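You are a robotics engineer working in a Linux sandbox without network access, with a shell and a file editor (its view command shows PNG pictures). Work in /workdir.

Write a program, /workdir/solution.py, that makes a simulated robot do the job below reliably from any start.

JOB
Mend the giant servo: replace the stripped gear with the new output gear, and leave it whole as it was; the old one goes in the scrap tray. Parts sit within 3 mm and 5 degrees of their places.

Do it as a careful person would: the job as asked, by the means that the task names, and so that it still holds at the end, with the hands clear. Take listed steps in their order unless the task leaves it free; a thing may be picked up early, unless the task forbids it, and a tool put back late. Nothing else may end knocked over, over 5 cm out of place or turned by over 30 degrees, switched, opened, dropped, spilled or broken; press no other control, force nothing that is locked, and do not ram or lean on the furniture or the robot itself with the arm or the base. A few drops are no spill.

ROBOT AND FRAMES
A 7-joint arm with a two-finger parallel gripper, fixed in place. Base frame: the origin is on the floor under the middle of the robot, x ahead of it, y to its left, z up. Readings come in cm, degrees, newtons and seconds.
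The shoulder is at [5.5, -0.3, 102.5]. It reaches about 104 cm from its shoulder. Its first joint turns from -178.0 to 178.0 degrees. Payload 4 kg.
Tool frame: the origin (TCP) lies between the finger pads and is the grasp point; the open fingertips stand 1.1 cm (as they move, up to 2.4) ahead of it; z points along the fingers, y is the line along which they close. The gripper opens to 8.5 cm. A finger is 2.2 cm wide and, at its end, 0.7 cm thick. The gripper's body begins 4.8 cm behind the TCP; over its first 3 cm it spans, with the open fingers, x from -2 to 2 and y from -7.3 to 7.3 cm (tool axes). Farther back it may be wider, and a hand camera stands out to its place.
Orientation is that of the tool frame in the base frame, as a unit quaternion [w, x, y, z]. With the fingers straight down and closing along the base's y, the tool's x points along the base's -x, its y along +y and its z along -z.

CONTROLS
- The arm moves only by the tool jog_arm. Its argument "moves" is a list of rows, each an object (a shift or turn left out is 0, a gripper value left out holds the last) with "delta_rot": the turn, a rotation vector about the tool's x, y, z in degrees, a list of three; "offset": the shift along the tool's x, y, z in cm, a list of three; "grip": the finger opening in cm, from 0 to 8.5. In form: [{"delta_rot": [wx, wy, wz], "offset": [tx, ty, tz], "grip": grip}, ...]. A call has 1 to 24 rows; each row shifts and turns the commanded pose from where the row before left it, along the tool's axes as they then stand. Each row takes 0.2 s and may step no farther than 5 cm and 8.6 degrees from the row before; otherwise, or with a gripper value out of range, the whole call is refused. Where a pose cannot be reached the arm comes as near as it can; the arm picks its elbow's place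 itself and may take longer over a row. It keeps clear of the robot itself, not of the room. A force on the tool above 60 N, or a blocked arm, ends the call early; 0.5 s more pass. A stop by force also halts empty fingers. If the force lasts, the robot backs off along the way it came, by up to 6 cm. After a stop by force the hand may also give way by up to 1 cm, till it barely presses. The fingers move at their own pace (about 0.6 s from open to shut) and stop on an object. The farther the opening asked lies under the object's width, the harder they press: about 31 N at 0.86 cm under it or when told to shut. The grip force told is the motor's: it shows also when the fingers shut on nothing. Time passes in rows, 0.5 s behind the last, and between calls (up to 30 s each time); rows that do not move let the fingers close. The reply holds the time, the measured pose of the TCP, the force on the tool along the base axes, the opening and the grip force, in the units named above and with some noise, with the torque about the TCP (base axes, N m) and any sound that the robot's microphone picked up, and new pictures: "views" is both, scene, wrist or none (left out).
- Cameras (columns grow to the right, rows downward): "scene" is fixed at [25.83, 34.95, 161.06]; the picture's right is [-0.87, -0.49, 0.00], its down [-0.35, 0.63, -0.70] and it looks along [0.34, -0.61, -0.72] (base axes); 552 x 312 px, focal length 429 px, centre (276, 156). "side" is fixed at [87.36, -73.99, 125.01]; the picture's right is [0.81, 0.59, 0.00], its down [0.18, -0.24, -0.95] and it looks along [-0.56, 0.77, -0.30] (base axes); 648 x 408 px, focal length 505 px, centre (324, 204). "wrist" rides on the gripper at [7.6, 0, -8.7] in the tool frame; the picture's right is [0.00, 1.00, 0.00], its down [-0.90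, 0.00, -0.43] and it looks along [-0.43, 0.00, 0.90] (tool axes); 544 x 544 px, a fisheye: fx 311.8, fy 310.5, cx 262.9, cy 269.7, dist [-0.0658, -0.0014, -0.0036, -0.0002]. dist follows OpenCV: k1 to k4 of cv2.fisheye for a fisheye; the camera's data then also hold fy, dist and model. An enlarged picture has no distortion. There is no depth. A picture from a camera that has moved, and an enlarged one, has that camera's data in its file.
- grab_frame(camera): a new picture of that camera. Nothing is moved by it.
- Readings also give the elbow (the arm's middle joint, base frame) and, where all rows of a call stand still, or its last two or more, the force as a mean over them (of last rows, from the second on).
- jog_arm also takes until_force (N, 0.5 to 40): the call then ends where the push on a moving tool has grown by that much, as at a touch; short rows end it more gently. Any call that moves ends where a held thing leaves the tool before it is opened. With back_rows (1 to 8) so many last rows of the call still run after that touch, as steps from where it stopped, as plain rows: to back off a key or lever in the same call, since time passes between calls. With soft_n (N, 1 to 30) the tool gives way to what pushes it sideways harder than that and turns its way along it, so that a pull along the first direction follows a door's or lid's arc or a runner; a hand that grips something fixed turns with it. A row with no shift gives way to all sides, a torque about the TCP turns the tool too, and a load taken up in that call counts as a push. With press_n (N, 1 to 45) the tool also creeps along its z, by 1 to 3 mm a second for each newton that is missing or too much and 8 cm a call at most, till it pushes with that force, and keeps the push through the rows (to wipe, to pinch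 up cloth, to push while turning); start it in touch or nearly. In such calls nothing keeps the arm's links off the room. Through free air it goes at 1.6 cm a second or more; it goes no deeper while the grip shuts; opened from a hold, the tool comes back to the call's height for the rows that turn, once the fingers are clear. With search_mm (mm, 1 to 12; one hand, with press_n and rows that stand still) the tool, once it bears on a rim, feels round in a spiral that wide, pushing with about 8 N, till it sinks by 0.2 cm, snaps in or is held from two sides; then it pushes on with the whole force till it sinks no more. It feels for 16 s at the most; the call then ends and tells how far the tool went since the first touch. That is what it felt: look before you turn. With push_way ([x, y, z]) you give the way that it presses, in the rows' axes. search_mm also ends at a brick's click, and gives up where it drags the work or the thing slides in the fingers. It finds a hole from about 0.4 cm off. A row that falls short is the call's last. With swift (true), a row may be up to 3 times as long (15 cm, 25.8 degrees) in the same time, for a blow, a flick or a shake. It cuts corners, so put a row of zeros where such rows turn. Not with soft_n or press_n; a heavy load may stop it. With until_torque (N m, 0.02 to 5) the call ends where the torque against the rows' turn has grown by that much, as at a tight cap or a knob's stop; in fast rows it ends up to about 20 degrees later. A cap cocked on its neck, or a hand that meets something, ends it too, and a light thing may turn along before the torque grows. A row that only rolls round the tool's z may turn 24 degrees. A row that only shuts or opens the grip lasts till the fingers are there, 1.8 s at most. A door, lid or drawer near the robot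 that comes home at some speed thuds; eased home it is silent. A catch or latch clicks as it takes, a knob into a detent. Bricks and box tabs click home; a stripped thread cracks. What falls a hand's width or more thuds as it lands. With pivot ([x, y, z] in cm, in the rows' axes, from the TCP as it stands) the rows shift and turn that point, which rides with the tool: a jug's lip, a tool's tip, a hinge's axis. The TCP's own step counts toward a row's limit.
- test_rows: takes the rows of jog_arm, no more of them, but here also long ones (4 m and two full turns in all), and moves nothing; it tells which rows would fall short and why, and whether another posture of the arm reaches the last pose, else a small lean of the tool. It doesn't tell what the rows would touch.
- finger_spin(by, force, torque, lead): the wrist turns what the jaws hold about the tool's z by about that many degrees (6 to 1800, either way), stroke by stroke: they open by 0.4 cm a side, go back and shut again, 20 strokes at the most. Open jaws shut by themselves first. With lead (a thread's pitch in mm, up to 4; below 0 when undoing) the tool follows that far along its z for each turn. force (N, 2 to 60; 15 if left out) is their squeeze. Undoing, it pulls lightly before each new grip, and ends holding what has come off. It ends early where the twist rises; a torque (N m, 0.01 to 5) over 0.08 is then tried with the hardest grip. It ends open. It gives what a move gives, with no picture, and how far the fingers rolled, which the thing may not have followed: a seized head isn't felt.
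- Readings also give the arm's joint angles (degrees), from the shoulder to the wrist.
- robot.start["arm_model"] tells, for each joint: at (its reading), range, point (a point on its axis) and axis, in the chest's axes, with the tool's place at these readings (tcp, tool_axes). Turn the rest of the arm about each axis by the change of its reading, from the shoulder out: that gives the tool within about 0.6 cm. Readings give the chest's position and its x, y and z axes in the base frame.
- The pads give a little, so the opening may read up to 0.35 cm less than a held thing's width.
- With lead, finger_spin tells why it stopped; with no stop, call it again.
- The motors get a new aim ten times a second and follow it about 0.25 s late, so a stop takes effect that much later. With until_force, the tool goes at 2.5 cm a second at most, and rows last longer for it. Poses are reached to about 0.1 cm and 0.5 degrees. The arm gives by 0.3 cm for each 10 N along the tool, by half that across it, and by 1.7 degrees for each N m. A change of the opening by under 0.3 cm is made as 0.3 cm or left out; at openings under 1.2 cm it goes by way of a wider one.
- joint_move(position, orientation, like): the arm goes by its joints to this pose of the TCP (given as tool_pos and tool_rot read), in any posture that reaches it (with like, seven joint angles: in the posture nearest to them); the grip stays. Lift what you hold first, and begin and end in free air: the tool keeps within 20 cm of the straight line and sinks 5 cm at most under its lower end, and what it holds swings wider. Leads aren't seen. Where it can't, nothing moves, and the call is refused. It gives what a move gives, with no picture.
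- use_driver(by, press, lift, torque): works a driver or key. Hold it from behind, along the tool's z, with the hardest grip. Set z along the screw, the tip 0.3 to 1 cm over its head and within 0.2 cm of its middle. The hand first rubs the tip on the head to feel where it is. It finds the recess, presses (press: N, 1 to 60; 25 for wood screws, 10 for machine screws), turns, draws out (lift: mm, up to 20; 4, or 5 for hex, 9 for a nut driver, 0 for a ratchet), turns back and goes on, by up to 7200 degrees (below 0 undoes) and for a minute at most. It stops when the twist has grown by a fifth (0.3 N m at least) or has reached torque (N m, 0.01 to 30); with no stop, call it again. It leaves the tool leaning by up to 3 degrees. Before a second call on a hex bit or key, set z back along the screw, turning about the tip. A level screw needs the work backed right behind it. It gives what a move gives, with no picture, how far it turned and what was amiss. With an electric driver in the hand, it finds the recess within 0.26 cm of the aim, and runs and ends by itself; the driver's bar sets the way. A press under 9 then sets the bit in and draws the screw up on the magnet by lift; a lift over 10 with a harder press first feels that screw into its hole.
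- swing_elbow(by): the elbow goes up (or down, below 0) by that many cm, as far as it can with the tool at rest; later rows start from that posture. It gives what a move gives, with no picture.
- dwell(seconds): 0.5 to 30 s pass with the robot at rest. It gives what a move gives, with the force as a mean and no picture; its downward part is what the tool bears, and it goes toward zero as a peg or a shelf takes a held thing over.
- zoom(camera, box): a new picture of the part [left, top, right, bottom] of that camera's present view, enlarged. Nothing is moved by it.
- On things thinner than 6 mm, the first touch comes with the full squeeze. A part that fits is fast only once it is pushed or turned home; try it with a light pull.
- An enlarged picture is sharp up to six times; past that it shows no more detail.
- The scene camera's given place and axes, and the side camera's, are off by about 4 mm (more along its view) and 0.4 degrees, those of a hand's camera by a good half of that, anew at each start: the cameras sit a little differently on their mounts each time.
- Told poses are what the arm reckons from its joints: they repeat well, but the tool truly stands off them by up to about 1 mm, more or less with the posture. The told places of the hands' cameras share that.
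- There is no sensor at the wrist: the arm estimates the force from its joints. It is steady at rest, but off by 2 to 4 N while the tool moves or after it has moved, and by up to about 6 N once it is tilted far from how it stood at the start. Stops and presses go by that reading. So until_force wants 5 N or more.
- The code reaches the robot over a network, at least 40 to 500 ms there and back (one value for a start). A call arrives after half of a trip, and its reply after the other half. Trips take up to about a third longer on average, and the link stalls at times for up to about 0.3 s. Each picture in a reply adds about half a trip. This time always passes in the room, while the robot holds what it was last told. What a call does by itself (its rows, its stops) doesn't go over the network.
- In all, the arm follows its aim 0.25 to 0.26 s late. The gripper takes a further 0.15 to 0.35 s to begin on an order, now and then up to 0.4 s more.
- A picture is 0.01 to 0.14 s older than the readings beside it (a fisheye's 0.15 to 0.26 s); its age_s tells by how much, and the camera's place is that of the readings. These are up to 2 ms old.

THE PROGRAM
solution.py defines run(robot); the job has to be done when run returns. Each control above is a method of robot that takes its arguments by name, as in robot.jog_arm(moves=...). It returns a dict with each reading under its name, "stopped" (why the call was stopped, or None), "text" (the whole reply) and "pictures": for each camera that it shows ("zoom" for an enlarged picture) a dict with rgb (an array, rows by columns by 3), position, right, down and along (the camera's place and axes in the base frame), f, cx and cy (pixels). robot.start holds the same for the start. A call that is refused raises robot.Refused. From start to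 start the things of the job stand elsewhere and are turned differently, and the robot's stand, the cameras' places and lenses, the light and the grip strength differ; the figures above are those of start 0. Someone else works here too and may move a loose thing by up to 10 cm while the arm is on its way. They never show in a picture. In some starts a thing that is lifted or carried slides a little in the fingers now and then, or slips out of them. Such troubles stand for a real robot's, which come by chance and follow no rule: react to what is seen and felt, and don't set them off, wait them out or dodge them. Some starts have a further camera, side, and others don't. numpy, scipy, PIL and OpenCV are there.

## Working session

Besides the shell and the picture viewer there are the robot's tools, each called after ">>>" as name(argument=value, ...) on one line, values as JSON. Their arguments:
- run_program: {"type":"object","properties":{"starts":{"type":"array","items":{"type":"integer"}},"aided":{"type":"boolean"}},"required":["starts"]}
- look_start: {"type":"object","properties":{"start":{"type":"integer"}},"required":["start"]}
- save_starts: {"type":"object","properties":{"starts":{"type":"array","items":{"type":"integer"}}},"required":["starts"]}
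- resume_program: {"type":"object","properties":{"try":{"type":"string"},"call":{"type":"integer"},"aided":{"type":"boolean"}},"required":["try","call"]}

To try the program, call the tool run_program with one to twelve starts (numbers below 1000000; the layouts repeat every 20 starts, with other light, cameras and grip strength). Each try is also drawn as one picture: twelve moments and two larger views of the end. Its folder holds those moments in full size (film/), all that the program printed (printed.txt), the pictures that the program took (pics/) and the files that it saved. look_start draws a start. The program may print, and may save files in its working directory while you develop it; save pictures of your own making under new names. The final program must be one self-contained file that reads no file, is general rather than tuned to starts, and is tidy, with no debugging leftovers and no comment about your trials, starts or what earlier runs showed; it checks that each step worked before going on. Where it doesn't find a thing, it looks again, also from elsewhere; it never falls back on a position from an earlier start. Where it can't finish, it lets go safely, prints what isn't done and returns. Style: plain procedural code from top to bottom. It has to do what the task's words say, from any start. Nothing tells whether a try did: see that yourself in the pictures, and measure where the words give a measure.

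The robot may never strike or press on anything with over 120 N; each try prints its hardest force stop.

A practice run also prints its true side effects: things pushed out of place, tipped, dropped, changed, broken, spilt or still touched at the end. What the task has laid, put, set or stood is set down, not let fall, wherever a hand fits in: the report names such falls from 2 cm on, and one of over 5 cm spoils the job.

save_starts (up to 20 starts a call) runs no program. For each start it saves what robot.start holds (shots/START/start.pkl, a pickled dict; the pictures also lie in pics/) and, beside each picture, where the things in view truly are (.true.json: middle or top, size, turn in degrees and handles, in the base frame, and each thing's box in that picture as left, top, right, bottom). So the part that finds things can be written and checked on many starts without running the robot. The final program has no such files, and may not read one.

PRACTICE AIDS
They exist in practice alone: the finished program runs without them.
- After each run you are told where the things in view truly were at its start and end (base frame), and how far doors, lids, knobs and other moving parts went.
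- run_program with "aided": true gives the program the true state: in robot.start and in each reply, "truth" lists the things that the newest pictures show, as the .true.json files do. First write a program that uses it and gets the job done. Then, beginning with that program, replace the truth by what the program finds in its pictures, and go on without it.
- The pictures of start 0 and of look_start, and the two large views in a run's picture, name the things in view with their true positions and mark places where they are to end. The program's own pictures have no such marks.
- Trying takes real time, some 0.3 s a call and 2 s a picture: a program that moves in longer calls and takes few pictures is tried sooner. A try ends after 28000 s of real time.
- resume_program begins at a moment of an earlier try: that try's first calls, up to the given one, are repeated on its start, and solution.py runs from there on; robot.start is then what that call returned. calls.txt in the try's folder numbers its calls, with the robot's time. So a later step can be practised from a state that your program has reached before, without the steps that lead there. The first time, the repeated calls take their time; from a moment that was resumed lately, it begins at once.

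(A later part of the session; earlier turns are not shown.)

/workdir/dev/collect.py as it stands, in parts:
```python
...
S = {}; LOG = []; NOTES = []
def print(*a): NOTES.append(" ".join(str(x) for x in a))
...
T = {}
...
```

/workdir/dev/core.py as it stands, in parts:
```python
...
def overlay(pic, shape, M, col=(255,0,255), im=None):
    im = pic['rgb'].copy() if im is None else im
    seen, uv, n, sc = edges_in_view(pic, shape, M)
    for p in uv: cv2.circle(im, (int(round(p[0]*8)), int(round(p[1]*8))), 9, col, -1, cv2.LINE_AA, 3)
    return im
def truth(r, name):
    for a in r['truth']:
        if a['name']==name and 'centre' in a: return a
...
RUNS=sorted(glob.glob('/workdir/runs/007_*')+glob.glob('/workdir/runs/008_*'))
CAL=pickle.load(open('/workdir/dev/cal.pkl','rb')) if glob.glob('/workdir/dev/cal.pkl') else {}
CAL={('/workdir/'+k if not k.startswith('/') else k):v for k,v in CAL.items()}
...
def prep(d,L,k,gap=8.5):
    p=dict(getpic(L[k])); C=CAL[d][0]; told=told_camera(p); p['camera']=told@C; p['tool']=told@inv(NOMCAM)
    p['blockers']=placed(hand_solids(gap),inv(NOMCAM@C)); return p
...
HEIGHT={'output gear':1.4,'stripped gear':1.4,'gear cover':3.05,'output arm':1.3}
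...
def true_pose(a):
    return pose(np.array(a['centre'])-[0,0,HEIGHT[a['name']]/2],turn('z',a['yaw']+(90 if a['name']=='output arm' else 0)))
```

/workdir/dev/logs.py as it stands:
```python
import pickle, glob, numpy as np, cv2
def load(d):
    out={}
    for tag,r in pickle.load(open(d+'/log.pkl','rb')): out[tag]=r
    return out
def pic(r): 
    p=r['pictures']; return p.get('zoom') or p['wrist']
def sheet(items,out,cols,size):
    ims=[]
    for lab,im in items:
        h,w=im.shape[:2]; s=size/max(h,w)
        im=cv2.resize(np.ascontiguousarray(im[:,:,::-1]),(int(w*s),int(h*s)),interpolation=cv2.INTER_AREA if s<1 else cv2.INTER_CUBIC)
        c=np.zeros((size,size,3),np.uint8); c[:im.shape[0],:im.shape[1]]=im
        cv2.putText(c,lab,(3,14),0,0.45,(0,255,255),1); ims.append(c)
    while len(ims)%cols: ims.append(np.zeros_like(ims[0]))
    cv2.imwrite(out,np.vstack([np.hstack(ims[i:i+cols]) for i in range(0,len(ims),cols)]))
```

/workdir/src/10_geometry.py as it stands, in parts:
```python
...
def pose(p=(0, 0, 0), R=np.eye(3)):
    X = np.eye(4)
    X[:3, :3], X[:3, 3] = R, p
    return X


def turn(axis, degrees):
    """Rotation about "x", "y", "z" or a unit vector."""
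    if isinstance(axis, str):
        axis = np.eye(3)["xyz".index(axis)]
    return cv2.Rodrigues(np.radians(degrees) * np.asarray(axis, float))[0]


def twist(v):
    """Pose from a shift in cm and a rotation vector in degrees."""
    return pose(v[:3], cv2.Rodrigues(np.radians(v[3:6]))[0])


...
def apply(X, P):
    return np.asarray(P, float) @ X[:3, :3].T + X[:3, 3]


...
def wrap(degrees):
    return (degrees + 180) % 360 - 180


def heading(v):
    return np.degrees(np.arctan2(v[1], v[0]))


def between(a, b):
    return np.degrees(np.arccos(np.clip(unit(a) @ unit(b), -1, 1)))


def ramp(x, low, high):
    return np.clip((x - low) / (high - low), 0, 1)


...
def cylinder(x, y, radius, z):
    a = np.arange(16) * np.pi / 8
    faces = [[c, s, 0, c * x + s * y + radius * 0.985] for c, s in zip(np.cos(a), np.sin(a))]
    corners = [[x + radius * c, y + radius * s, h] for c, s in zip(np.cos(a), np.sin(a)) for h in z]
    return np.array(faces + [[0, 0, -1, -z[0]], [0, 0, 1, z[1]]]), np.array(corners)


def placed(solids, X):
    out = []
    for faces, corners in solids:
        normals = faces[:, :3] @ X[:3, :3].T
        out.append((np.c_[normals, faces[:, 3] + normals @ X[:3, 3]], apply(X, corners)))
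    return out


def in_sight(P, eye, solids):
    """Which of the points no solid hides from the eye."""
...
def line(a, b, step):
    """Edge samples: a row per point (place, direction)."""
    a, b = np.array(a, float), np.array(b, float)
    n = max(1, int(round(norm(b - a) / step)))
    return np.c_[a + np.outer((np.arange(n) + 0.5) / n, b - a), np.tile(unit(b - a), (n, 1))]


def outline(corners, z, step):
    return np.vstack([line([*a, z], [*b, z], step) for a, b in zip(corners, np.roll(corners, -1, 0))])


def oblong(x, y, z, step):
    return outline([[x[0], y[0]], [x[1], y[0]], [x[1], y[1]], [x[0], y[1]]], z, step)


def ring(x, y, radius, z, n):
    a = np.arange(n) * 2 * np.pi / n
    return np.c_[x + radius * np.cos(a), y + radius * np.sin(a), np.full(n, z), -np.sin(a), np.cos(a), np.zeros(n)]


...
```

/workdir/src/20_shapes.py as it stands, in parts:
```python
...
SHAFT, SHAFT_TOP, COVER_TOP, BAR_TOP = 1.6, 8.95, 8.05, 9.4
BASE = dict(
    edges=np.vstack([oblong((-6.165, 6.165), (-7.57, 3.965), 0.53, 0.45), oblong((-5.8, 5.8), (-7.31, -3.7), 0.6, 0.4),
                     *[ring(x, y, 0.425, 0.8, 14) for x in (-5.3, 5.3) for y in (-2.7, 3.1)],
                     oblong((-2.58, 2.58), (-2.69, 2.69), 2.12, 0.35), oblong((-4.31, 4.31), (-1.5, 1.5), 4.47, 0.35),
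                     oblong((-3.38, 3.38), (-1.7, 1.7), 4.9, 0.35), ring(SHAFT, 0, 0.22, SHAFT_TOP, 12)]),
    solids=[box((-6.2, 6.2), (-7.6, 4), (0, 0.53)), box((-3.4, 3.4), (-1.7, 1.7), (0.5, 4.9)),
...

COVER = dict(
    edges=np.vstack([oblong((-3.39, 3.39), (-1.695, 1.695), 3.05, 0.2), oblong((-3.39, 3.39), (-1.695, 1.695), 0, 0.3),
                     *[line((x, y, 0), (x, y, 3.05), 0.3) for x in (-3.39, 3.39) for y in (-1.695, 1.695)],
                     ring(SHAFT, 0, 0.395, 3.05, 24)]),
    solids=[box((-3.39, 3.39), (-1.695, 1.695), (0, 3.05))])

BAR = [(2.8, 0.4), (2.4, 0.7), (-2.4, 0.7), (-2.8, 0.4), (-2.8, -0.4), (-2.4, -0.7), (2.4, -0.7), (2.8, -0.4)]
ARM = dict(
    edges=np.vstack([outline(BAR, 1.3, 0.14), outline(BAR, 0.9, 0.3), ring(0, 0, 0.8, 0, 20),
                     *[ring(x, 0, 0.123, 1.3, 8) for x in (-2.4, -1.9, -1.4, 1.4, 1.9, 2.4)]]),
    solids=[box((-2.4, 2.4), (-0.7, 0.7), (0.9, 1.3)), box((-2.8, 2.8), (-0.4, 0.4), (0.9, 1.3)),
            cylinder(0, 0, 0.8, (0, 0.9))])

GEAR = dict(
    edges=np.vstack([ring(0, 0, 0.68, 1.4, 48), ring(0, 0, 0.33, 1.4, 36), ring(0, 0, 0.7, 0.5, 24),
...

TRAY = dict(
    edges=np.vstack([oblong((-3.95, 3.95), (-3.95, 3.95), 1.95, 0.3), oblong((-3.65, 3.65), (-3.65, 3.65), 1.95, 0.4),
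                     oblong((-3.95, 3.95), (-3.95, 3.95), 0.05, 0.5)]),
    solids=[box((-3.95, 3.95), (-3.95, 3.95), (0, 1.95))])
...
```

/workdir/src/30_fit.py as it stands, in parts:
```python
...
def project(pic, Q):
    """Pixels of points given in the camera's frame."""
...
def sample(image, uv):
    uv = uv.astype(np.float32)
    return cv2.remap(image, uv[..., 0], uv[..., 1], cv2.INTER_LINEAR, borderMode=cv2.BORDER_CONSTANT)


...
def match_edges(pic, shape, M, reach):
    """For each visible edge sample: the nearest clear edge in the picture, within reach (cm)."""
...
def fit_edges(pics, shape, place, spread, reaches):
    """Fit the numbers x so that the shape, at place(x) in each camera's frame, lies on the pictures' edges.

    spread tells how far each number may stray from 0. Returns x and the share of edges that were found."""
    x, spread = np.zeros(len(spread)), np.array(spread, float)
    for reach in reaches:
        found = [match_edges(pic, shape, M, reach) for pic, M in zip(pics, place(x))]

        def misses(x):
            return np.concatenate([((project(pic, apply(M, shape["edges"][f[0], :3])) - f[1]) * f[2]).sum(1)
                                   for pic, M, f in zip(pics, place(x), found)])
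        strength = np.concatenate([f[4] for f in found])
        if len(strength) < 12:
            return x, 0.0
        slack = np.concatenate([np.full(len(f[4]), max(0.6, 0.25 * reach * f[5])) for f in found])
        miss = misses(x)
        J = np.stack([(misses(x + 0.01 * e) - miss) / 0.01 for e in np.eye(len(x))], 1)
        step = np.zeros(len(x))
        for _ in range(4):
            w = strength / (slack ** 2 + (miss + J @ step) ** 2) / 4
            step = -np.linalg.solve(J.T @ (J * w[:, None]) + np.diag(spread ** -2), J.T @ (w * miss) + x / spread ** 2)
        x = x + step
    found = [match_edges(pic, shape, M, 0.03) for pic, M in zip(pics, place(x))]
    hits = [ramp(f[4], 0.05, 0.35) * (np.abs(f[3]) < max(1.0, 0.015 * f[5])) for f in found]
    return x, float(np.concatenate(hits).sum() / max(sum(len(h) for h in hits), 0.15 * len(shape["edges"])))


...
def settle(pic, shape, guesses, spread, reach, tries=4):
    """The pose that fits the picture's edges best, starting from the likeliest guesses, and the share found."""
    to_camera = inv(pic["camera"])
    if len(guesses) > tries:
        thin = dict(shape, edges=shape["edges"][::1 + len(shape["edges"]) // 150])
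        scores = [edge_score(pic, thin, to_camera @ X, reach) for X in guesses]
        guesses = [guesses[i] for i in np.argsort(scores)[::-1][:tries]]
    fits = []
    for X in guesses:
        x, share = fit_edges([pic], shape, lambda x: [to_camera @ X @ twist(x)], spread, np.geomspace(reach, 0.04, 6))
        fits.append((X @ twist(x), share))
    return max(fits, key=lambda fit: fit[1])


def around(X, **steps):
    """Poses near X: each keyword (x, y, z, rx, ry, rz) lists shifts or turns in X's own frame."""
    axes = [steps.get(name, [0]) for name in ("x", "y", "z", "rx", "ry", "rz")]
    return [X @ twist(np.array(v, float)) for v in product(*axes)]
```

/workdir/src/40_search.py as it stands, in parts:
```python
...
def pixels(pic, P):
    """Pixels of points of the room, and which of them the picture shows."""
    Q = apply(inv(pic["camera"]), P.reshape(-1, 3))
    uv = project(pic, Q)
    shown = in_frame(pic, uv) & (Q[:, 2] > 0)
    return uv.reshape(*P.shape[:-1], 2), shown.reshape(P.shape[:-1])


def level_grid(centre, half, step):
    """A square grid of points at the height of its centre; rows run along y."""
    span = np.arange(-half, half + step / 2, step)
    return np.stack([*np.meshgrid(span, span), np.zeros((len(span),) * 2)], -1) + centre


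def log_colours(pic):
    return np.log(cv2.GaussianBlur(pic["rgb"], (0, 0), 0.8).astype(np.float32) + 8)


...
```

View /workdir/dev/s.png

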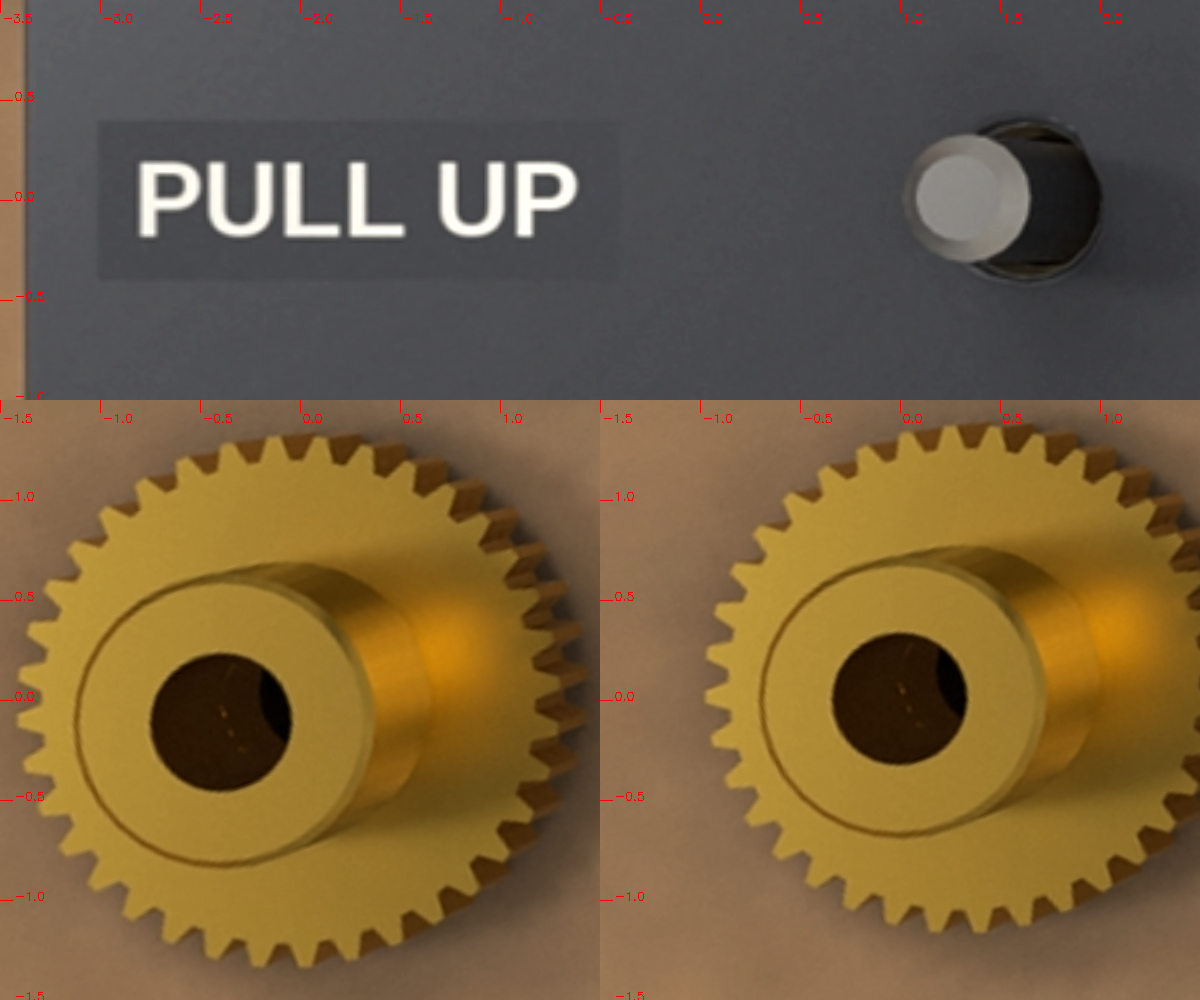

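```bash
cd /workdir && cat > dev/dims4.py <<'E'
import sys; sys.path.insert(0,'dev')
from core import *
D=dict(tip=1.33,root=1.2,zd=0.5,hub=0.665,bore=0.33,wt=0.2,wr=0.62,z0=0.0,zh=1.4)
def gear(d,N):
    E=[ring(0,0,d['hub'],d['zh'],48),ring(0,0,d['bore'],d['zh'],36),ring(0,0,0.7,d['zd'],16)]
    pts=[]
    for k in range(N):
        for r,a in ((d['root'],-d['wr']/2),(d['tip'],-d['wt']/2),(d['tip'],d['wt']/2),(d['root'],d['wr']/2)):
            a=(k+a)*2*np.pi/N; pts.append((r*np.cos(a),r*np.sin(a)))
    E+=[outline(pts,d['zd'],1),outline(pts,d['z0'],1)]
    return dict(edges=np.vstack(E),solids=[cylinder(0,0,1.25,(0,.5)),cylinder(0,0,.69,(.5,1.4))])
items=[]
for d in RUNS:
    L=load(d)
    for k in ('new.hover','new.high','new.loose'):
        if k not in L: continue
        a=truth(L[k],'output gear')
        if a['tilt']>1: continue
        p=prep(d,L,k,3.6 if k!='new.loose' else 2.6); t=true_pose(a); g=np.arange(-.2,.21,.1)
        sh=gear(D,36); sh['edges']=np.vstack([sh['edges'][:84],ring(0,0,1.27,.5,60)])
        X,q=settle(p,sh,around(t,x=g,y=g),[.3,.3,.05,.5,.5,.01],.12)
        a=np.arange(720)*np.pi/360; prof=sample(log_colours(p),pixels(p,apply(X,np.c_[1.27*np.cos(a),1.27*np.sin(a),np.full(720,.5)])[None])[0])[0]
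        F=np.abs(np.fft.rfft(prof[:,1]-prof[:,2]))+np.abs(np.fft.rfft(prof[:,1])); N=20+F[20:60].argmax(); items.append([p,X,N,t])
print([i[2] for i in items]); N=int(np.median([i[2] for i in items]))
sh=gear(D,N)
for i in items:
    i[1],q=settle(i[0],sh,around(i[1],rz=np.arange(0,9.5,2)),[.1,.1,.1,2,2,3],.06,5)
keys=[k for k in D if k not in('zh','z0')]
for it in range(6):
    H=np.eye(len(keys))/0.3**2; gr=np.zeros(len(keys)); sh=gear(D,N); dsh=[gear({**D,k:D[k]+.002},N)['edges'] for k in keys]; qs=[]
    for item in items:
        p,X,_,t=item; X,q=settle(p,sh,[X],[.1,.1,.03,1,1,2],.05); X[2,3]=t[2,3]; X,q=settle(p,sh,[X],[.1,.1,.001,1,1,2],.05); item[1]=X; M=inv(p['camera'])@X; qs.append(q)
        seen,tg,n,off,st,sc=match_edges(p,sh,M,.04)
        f=lambda E,M:((project(p,apply(M,E[seen,:3]))-tg)*n).sum(1)
        r=f(sh['edges'],M); J=np.stack([(f(E,M)-r)/.002 for E in dsh],1); K=np.stack([(f(sh['edges'],M@twist(.01*e))-r)/.01 for e in np.eye(6)],1)
        w=st/(1+r**2); A=K.T@(K*w[:,None])+np.diag(np.array([.1,.1,.001,.05,.05,2])**-2.); B=J.T@(K*w[:,None])
        H+=J.T@(J*w[:,None])-B@inv(A)@B.T; gr+=J.T@(w*r)-B@inv(A)@(K.T@(w*r))
    for k,s in zip(keys,-np.linalg.solve(H,gr)): D[k]+=s
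    print(np.mean(qs),{k:round(float(v),3) for k,v in D.items()})
print([round(between(i[1][:3,2],np.array([0,0,1.])),1) for i in items])
sheet([('',overlay(p,sh,inv(p['camera'])@X)) for p,X,*_ in items[3:9]],'dev/s.png',3,544)
E
time python dev/dims4.py
```

```text
[np.int64(36), np.int64(36), np.int64(36), np.int64(36), np.int64(36), np.int64(36), np.int64(36), np.int64(36), np.int64(36), np.int64(36), np.int64(36), np.int64(36), np.int64(36), np.int64(36), np.int64(36), np.int64(36), np.int64(36), np.int64(36)]
0.8038398356670364 {'tip': 1.327, 'root': 1.206, 'zd': 0.499, 'hub': 0.66, 'bore': 0.328, 'wt': 0.264, 'wr': 0.676, 'z0': 0.0, 'zh': 1.4}
0.8121530560293234 {'tip': 1.326, 'root': 1.206, 'zd': 0.498, 'hub': 0.659, 'bore': 0.327, 'wt': 0.278, 'wr': 0.688, 'z0': 0.0, 'zh': 1.4}
0.8116659779387997 {'tip': 1.325, 'root': 1.206, 'zd': 0.497, 'hub': 0.658, 'bore': 0.327, 'wt': 0.281, 'wr': 0.691, 'z0': 0.0, 'zh': 1.4}
0.8127121372756282 {'tip': 1.325, 'root': 1.206, 'zd': 0.497, 'hub': 0.658, 'bore': 0.327, 'wt': 0.281, 'wr': 0.691, 'z0': 0.0, 'zh': 1.4}
0.8127117630786921 {'tip': 1.325, 'root': 1.206, 'zd': 0.497, 'hub': 0.658, 'bore': 0.327, 'wt': 0.281, 'wr': 0.691, 'z0': 0.0, 'zh': 1.4}
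0.8132210152126454 {'tip': 1.325, 'root': 1.206, 'zd': 0.497, 'hub': 0.658, 'bore': 0.327, 'wt': 0.282, 'wr': 0.691, 'z0': 0.0, 'zh': 1.4}
[np.float64(0.2), np.float64(0.2), np.float64(0.1), np.float64(0.1), np.float64(0.1), np.float64(0.7), np.float64(0.6), np.float64(0.1), np.float64(0.3), np.float64(0.1), np.float64(0.2), np.float64(0.2), np.float64(0.1), np.float64(0.2), np.float64(0.2), np.float64(0.2), np.float64(0.1), np.float64(0.2)]
real	0m14.828s
user	0m14.408s
sys	0m0.569s
```

View /workdir/dev/s.png

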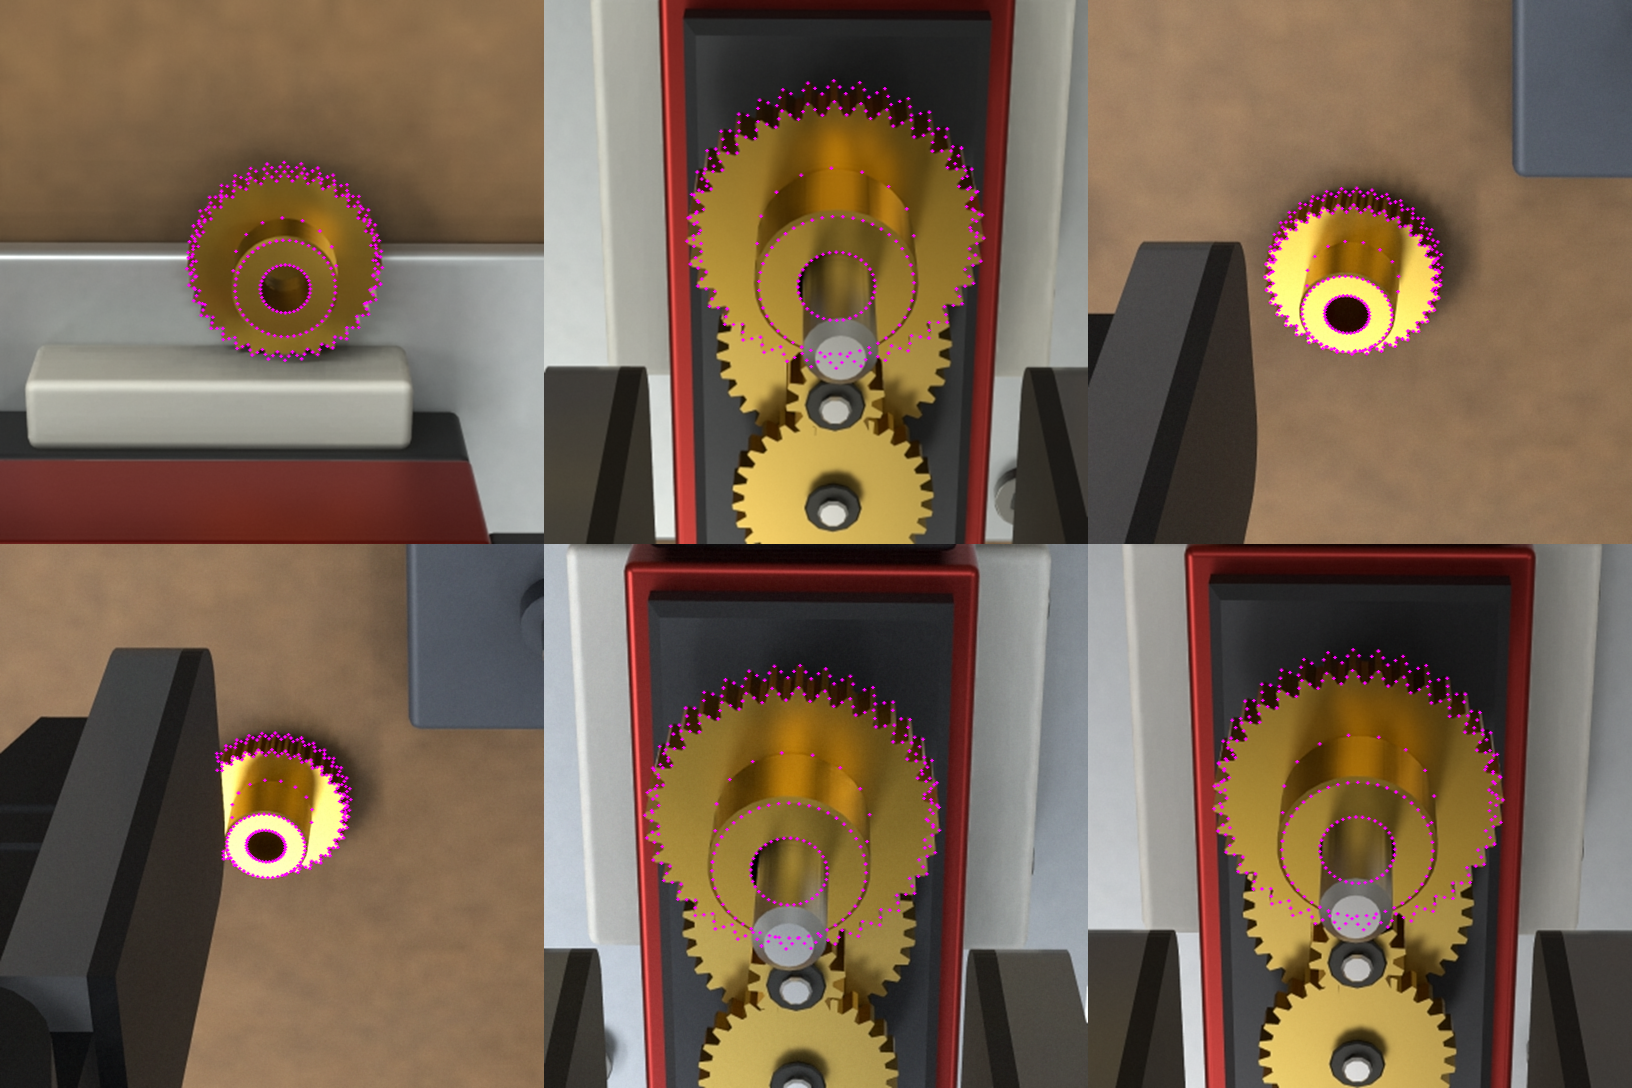

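```bash
cd /workdir && python - <<'E'
s=open('src/20_shapes.py').read()
a=s.index('COVER = dict('); b=s.index('BAR = [')
s=s[:a]+'''COVER = dict(
    edges=np.vstack([oblong((-3.39, 3.39), (-1.695, 1.695), 3.05, 0.2), oblong((-3.39, 3.39), (-1.695, 1.695), 0, 0.3),
                     *[line((x, y, 0), (x, y, 3.05), 0.3) for x in (-3.39, 3.39) for y in (-1.695, 1.695)]]),
    solids=[box((-3.39, 3.39), (-1.695, 1.695), (0, 3.05))])
LETTER_STEMS = (-2.757, -2.41, -2.19, -2.035, -1.715, -1.25, -1.033, -0.873)
COVER_IN_DETAIL = dict(COVER, edges=np.vstack(
    [COVER["edges"], ring(SHAFT, 0, 0.395, 3.05, 30), oblong((-3.2, 3.2), (-1.5, 1.5), 0, 0.3),
     *[line((x + side, -0.08, 3.05), (x + side, 0.17, 3.05), 0.08) for x in LETTER_STEMS for side in (-0.043, 0.043)]]))

'''+s[b:]
a=s.index('GEAR = dict('); b=s.index('TRAY = dict(')
s=s[:a]+'''HUB = np.vstack([ring(0, 0, 0.66, 1.4, 48), ring(0, 0, 0.328, 1.4, 36), ring(0, 0, 0.7, 0.5, 16), ring(0, 0, 0.328, 0, 36)])
GEAR = dict(edges=np.vstack([HUB, ring(0, 0, 1.27, 0.5, 48), ring(0, 0, 1.27, 0, 48)]),
            solids=[cylinder(0, 0, 1.27, (0, 0.5)), cylinder(0, 0, 0.68, (0.5, 1.4))])
TEETH = [turn("z", 10 * k + a)[:2, 0] * r for k in range(36)
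         for r, a in ((1.206, -3.45), (1.325, -1.4), (1.325, 1.4), (1.206, 3.45))]
GEAR_IN_DETAIL = dict(GEAR, edges=np.vstack([HUB, outline(TEETH, 0.5, 1), outline(TEETH, 0, 1)]))

'''+s[b:]
s+='''

def corners_of(shape):
    return np.vstack([corners for _, corners in shape["solids"]])


def middle_of(shape):
    return (corners_of(shape).min(0) + corners_of(shape).max(0)) / 2


def lying(shape, ways):
    """Poses of a shape on a level top, its middle over the origin; a way is (axis, tilt, headings)."""
    poses = []
    for axis, tilt, headings in ways:
        for yaw in headings:
            R = turn("z", yaw) @ turn(axis, tilt)
            poses.append(pose([*-(R @ middle_of(shape))[:2], -(corners_of(shape) @ R[2]).min()], R))
    return poses


HALF_ROUND, FULL_ROUND = range(0, 180, 10), range(0, 360, 15)
GEAR_WAYS = [("y", 0, [0]), ("y", 180, [0]), *[("y", tilt, FULL_ROUND) for tilt in (17, 33, 60, 90, 122, 150)]]
ANY_GEAR = dict(
    shape=GEAR, detail=GEAR_IN_DETAIL, radius=1.4, lying=lying(GEAR, GEAR_WAYS),
    alike=[pose(R=turn("z", spin)) for spin in range(0, 10, 2)])

# For each thing: its rough and its detailed shape, its colour, the ways it may lie,
# and the other poses that look the same in the rough.
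THINGS = {
    "new gear": dict(ANY_GEAR, tint="brass"),
    "old gear": dict(ANY_GEAR, tint="dull"),
    "arm": dict(
        shape=ARM, detail=ARM, radius=2.9, tint="blue", alike=[pose()],
        lying=lying(ARM, [("x", 0, HALF_ROUND), ("x", 180, HALF_ROUND), ("x", 100, FULL_ROUND), ("y", 24, FULL_ROUND)])),
    "cover": dict(
        shape=COVER, detail=COVER_IN_DETAIL, radius=3.9, tint="dark",
        lying=lying(COVER, [("x", 0, HALF_ROUND), ("y", 90, HALF_ROUND)]),
        alike=[pose([0, 0, 1.525], turn("z", yaw) @ turn("x", roll)) @ pose([0, 0, -1.525])
               for yaw in (0, 180) for roll in (0, 90, 180, 270)]),
    "tray": dict(
        shape=TRAY, detail=TRAY, radius=5.5, tint="brass", alike=[pose()],
        lying=lying(TRAY, [("x", 0, range(0, 90, 6))]))}
'''
open('src/20_shapes.py','w').write(s)

s=open('src/30_fit.py').read()
s=s.replace('''    spread tells how far each number may stray from 0. Returns x and the share of edges that were found."""''','''    spread tells how far each number may stray from 0. Returns x, and how many edge samples were found of how many."""''')
s=s.replace("            return x, 0.0\n","            return x, 0.0, len(shape[\"edges\"])\n")
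s=s.replace('''    hits = [ramp(f[4], 0.05, 0.35) * (np.abs(f[3]) < max(1.0, 0.015 * f[5])) for f in found]
    return x, float(np.concatenate(hits).sum() / max(sum(len(h) for h in hits), 0.15 * len(shape["edges"])))''','''    hits = np.concatenate([ramp(f[4], 0.05, 0.35) * (np.abs(f[3]) < max(1.0, 0.015 * f[5])) for f in found])
    return x, hits.sum(), max(len(hits), 0.15 * len(shape["edges"]))''')
s=s.replace('''        x, share = fit_edges([pic], shape, lambda x: [to_camera @ X @ twist(x)], spread, np.geomspace(reach, 0.04, 6))
        fits.append((X @ twist(x), share))
    return max(fits, key=lambda fit: fit[1])''','''        x, hits, count = fit_edges([pic], shape, lambda x: [to_camera @ X @ twist(x)], spread, np.geomspace(reach, 0.04, 6))
        fits.append((hits - 0.3 * count, X @ twist(x), hits / count))
    return max(fits, key=lambda fit: fit[0])[1:]''')
open('src/30_fit.py','w').write(s)
E
cat >> src/40_search.py <<'E'


def wood_colour(pic, servo):
    uv, shown = pixels(pic, apply(servo, oblong((-7.5, 7.5), (-9, 5.3), 0, 0.5)[None, :, :3]))
    return np.median(sample(log_colours(pic), uv)[shown], axis=0)


def top_view(pic, grid, tint):
    """How well each point of a level grid matches a colour (told against the bench's wood), and whether it is seen."""
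    uv, shown = pixels(pic, grid)
    red, green, blue = np.moveaxis(sample(log_colours(pic), uv) - pic["wood"], 2, 0)
    warm, gold = red - green, green - blue
    olive = 0.75 * gold - warm
    match = dict(
        wood=ramp(-abs(olive), -0.11, -0.06) * ramp(-abs(gold), -0.2, -0.12) * ramp(green, -0.9, -0.6),
        brass=ramp(gold, 0.15, 0.4) * ramp(warm, -0.4, -0.25),
        dull=ramp(olive, 0.03, 0.08) * ramp(-abs(gold), -0.4, -0.2) * ramp(-green, -0.5, -0.2),
        blue=ramp(-warm - gold, 0.9, 1.3),
        dark=ramp(-warm - gold, 0.2, 0.4) * ramp(warm + gold, -1.2, -0.9) * ramp(-green, -0.5, -0.2))[tint]
    shown[shown] = in_sight(apply(inv(pic["camera"]), grid[shown]), np.zeros(3), pic["blockers"])
    return (match * shown).astype(np.float32), shown


def shadow(solids, eye, grid):
    """The cells of a level grid that the solids hide from the eye."""
    origin, step = grid[0, 0], grid[0, 1, 0] - grid[0, 0, 0]
    mask = np.zeros(grid.shape[:2], np.float32)
    for _, corners in solids:
        cast = eye + (corners - eye) * ((origin[2] - eye[2]) / np.minimum(corners[:, 2:] - eye[2], -0.5))
        cv2.fillConvexPoly(mask, cv2.convexHull((16 * (cast - origin)[:, :2] / step).astype(np.int32)), 1, shift=4)
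    return mask


def likely_places(pic, name, near, bench):
    """Places on the bench, the likeliest first, that show a patch of the thing's colour and size."""
    thing, step = THINGS[name], 0.25
    grid = level_grid([near[0], near[1], bench + middle_of(thing["shape"])[2]], 32, step)
    match, _ = top_view(pic, grid, thing["tint"])
    size = np.sqrt(np.prod(np.ptp(corners_of(thing["shape"]), axis=0)[:2])) / step
    spot = cv2.GaussianBlur(match, (0, 0), 0.3 * size) - cv2.GaussianBlur(match, (0, 0), 0.9 * size)
    spot *= 1 / (1 + (norm(grid[..., :2] - near[:2], axis=2) / 20) ** 2)
    peaks = (spot == cv2.dilate(spot, np.ones((int(size), int(size))))) & (spot > 0.04)
    return grid[peaks][np.argsort(-spot[peaks])]


def refine(pic, name, guesses, spread, reach):
    """Fit a thing's rough shape and then its detailed one."""
    thing = THINGS[name]
    X, _ = settle(pic, thing["shape"], guesses, spread, reach, 6)
    return settle(pic, thing["detail"], [X @ A for A in thing["alike"]], [0.2, 0.2, 0.2, 3, 3, 3], 0.1, 8)


def recognise(pic, name, near, leeway):
    """Pose of a thing that lies, any way up, on the level of near and within leeway of it; None if it isn't there."""
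    thing, eye = THINGS[name], pic["camera"][:3, 3]
    shape, step = thing["shape"], thing["radius"] / 16
    lift, margin = [0, 0, middle_of(shape)[2]], int(leeway / step)
    for _ in range(2):
        window = level_grid(near + lift, 28 * step, step)
        match, shown = top_view(pic, level_grid(near + lift, (28 + margin) * step, step), thing["tint"])
        found = []
        for X in thing["lying"]:
            mask = shadow(placed(shape["solids"], pose(near) @ X), eye, window)
            _, score, _, (i, j) = cv2.minMaxLoc(cv2.matchTemplate(match - np.float32(0.5) * shown, mask, cv2.TM_CCORR))
            found.append((score, near + step * np.array([i - margin, j - margin, 0]), X))
        found.sort(key=lambda f: -f[0])
        near, margin = found[0][1], 4
    guesses = [pose(p) @ X for _, p, X in found[:10]] + [pose(near) @ thing["lying"][0]]
    X, share = refine(pic, name, guesses, [0.4, 0.4, 0.4, 6, 6, 6], 0.1 + step)
    window = level_grid(apply(X, middle_of(shape)), 28 * step, step)
    match, shown = top_view(pic, window, thing["tint"])
    mask = shadow(placed(shape["solids"], X), eye, window)
    filled = (match * mask).sum() / max((shown * mask).sum(), 0.4 * mask.sum(), 1)
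    return X, share, filled
E
cat >> dev/core.py <<'E'
def wood_of(d,L): return wood_colour(prep(d,L,'overview.full'),CAL[d][1])
def sh_err(X,a):
    return np.round(apply(X,[0,0,HEIGHT[a['name']]/2])-a['centre'],2), round(between(X[:3,2],np.array([0,0,1.]))), a['tilt'], round(wrap(heading(X[:,0])-a['yaw']))
E
cat > dev/t.py <<'E'
import sys; sys.path.insert(0,'dev')
from core import *
rng=np.random.default_rng(0); its=[]
for d in RUNS:
    L=load(d); w=wood_of(d,L); S=CAL[d][1]; print(d[-10:])
    for k,n,tn,g in (('overview.full','new gear','output gear',8.5),('new.high','new gear','output gear',3.6),('new.hover','new gear','output gear',3.6),('cover2.high','cover','gear cover',5.5),('cover2.hover','cover','gear cover',5.5),('arm2.high','arm','output arm',3.2),('arm2.hover','arm','output arm',3.2)):
        if k not in L: continue
        a=truth(L[k],tn)
        if not a: continue
        p=prep(d,L,k,g); p['wood']=w; p['blockers']+=placed(BASE['solids'],inv(p['camera'])@S)[1:]
        near=np.r_[a['centre'][:2]+rng.uniform(-1,1,2),86]; t0=time.time()
        if k=='overview.full':
            c=likely_places(p,n,S[:3,3],86); print('   cands',np.round(norm(c[:5,:2]-a['centre'][:2],axis=1),1))
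        X,q,f=recognise(p,n,near,2.5)
        print('  ',k.ljust(13),round(q,2),round(f,2),*sh_err(X,a),round(time.time()-t0,1))
        if a['tilt']>3 or q<.5: its.append((d[-7:]+k,overlay(p,THINGS[n]['detail'],inv(p['camera'])@X)))
sheet(its[:12],'dev/s.png',4,450)
E
time python dev/t.py
```

```text
007_start1
   cands [ 0.3 16.7 14.9 22.3 20.9]
   overview.full 0.37 0.87 [ 0.15 -0.08  0.38] 120 0 -125 1.0
   new.high      0.86 0.96 [ 0.05 -0.05 -0.01] 0 0 -18 0.7
   new.hover     0.89 0.97 [ 0.03 -0.06  0.05] 0 0 -18 0.7
   cover2.high   0.68 0.86 [ 0.09 -0.69  2.06] 86 0 22 0.5
   cover2.hover  0.44 0.85 [0.09 0.9  0.02] 2 0 178 0.4
   arm2.high     0.85 0.84 [ 0.    0.   -0.07] 5 0 89 0.4
   arm2.hover    0.88 0.81 [ 0.   -0.07  0.04] 2 0 89 0.4
007_start4
   cands [ 0.2 17.6 20.9 22.9 25.6]
   overview.full 0.44 0.81 [0.25 0.04 0.16] 36 16 49 1.1
   new.high      0.81 0.96 [-0.01  0.06 -0.01] 16 16 44 0.6
   new.hover     0.85 0.96 [-0.    0.04 -0.  ] 16 16 65 0.6
   cover2.high   0.68 0.89 [ 0.06 -0.53  1.85] 85 0 -159 0.4
   cover2.hover  0.51 0.92 [-0.2   0.88  0.02] 8 0 0 0.4
   arm2.high     0.9 0.76 [-0.03  0.    0.07] 1 0 90 0.4
   arm2.hover    0.84 0.85 [-0.07  0.03  0.09] 0 0 90 0.3
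08_start14
   cands [ 0.2 10.8 10.  16.5 16.2]
   overview.full 0.48 0.77 [ 0.02 -0.14 -0.7 ] 3 0 -65 0.9
   new.high      0.37 0.95 [-0.03 -0.03 -0.33] 17 0 -78 0.7
   new.hover     0.41 0.95 [ 0.16 -0.04 -0.08] 17 0 -46 0.7
   cover2.high   0.65 0.91 [ 0.04 -0.36  2.04] 87 0 -120 0.4
   cover2.hover  0.93 0.78 [-0.05 -0.09  0.03] 0 0 0 0.4
   arm2.high     0.9 0.75 [ 0.   -0.11  0.1 ] 1 0 90 0.3
   arm2.hover    0.88 0.85 [-0.03 -0.09  0.07] 0 0 90 0.3
08_start16
   cands [25.8  0.2 27.8 31.6 33.5]
   overview.full 0.44 0.85 [ 0.04 -0.09  0.1 ] 4 0 88 1.1
   new.high      0.23 0.74 [-0.23 -1.14  0.29] 122 0 176 0.7
   new.hover     0.89 0.93 [-0.   -0.01  0.14] 0 0 153 0.7
   cover2.high   0.55 0.89 [-0.07  0.59 -0.13] 8 0 0 0.5
08_start18
   cands [ 0.3  7.7 12.8 11.6 15.6]
   overview.full 0.44 0.8 [ 0.46  0.45 -0.21] 155 16 9 0.9
   new.high      0.86 0.9 [-0.02  0.    0.05] 16 16 24 0.6
   new.hover     0.79 0.9 [-0.02  0.01  0.04] 16 16 66 0.8
   cover2.high   0.73 0.87 [ 0.11 -0.61  1.99] 86 0 22 0.4
   cover2.hover  0.94 0.76 [-0.05  0.02  0.06] 0 0 0 0.4
   arm2.high     0.9 0.79 [ 0.06 -0.03  0.08] 1 0 90 0.4
   arm2.hover    0.89 0.86 [ 0.02 -0.04  0.05] 0 0 90 0.3
08_start19
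   cands [ 0.2 27.6 27.5 33.6 33.5]
   overview.full 0.55 0.86 [ 0.17  0.05 -0.22] 19 27 -98 0.9
   new.high      0.85 0.96 [-0.09 -0.    0.02] 27 27 -117 0.5
   new.hover     0.89 0.95 [-0.09 -0.07 -0.01] 27 27 -94 0.6
008_start2
   cands [ 0.3 28.7 29.5 34.7 35.4]
   overview.full 0.41 0.89 [0.28 0.03 0.1 ] 1 0 52 0.9
   new.high      0.89 0.94 [ 0.01  0.04 -0.01] 0 0 53 0.6
   new.hover     0.88 0.95 [ 0.04  0.04 -0.  ] 0 0 43 0.7
   cover2.high   0.78 0.89 [ 0.1  -0.6   2.26] 85 0 28 0.5
   cover2.hover  0.5 0.87 [-0.09  0.96  0.12] 7 0 0 0.5
   arm2.high     0.93 0.81 [0.02 0.13 0.02] 0 0 89 0.5
008_start3
   cands [ 0.1 22.3 24.  28.  29.4]
   overview.full 0.41 0.87 [0.06 0.07 0.14] 1 0 114 1.2
   new.high      0.88 0.95 [-0.01  0.04 -0.03] 0 0 114 0.7
   new.hover     0.91 0.96 [-0.02  0.06 -0.03] 0 0 114 0.7
   cover2.high   0.7 0.88 [ 0.02 -0.61  2.15] 85 0 25 0.5
   cover2.hover  0.51 0.83 [-0.19  0.92  0.15] 6 0 -180 0.5
   arm2.high     0.92 0.75 [-0.02  0.12  0.11] 1 0 90 0.4
   arm2.hover    0.87 0.85 [-0.04  0.1   0.07] 1 0 90 0.4
008_start7
   cands [ 0.2 13.2 11.4 18.2 17.1]
   overview.full 0.33 0.78 [-0.36 -0.3   0.51] 85 122 59 1.1
008_start9
   cands [ 0.3 14.  17.4 19.4 22.2]
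   overview.full 0.33 0.79 [-0.14 -0.1   0.  ] 29 0 -132 1.0
   new.high      0.84 0.91 [-0.06 -0.02 -0.09] 0 0 2 0.7
   new.hover     0.86 0.91 [-0.04 -0.03  0.01] 0 0 2 0.6
   cover2.high   0.67 0.86 [ 0.06 -0.35  2.05] 86 0 78 0.4
   cover2.hover  0.92 0.78 [-0.05 -0.05  0.06] 0 0 0 0.4
   arm2.high     0.92 0.79 [ 0.03 -0.13  0.11] 1 0 89 0.3
   arm2.hover    0.9 0.85 [-0.03 -0.13  0.07] 0 0 90 0.3
real	0m35.447s
user	0m38.700s
sys	0m0.778s
```

```bash
cd /workdir && cat > dev/t2.py <<'E'
import sys; sys.path.insert(0,'dev')
from core import *
its=[]
for i,k,n,tn,g in ((0,'cover2.high','cover','gear cover',5.5),(0,'cover2.hover','cover','gear cover',5.5),(7,'cover2.hover','cover','gear cover',5.5),(2,'new.hover','new gear','output gear',3.6)):
    d=RUNS[i]; L=load(d); p=prep(d,L,k,g); p['wood']=wood_of(d,L); a=truth(L[k],tn); near=np.r_[a['centre'][:2],86]
    X,q,f=recognise(p,n,near,2.5)
    m,s=top_view(p,level_grid(np.array(a['centre']),THINGS[n]['radius']*2,.03),THINGS[n]['tint'])
    its+=[(k,overlay(p,THINGS[n]['detail'],inv(p['camera'])@X)),('',(np.dstack([m,m,m*s+.4*~s])*255).astype(np.uint8))]
sheet(its,'dev/s.png',4,450)
E
python dev/t2.py
```

```text
(no output)
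```

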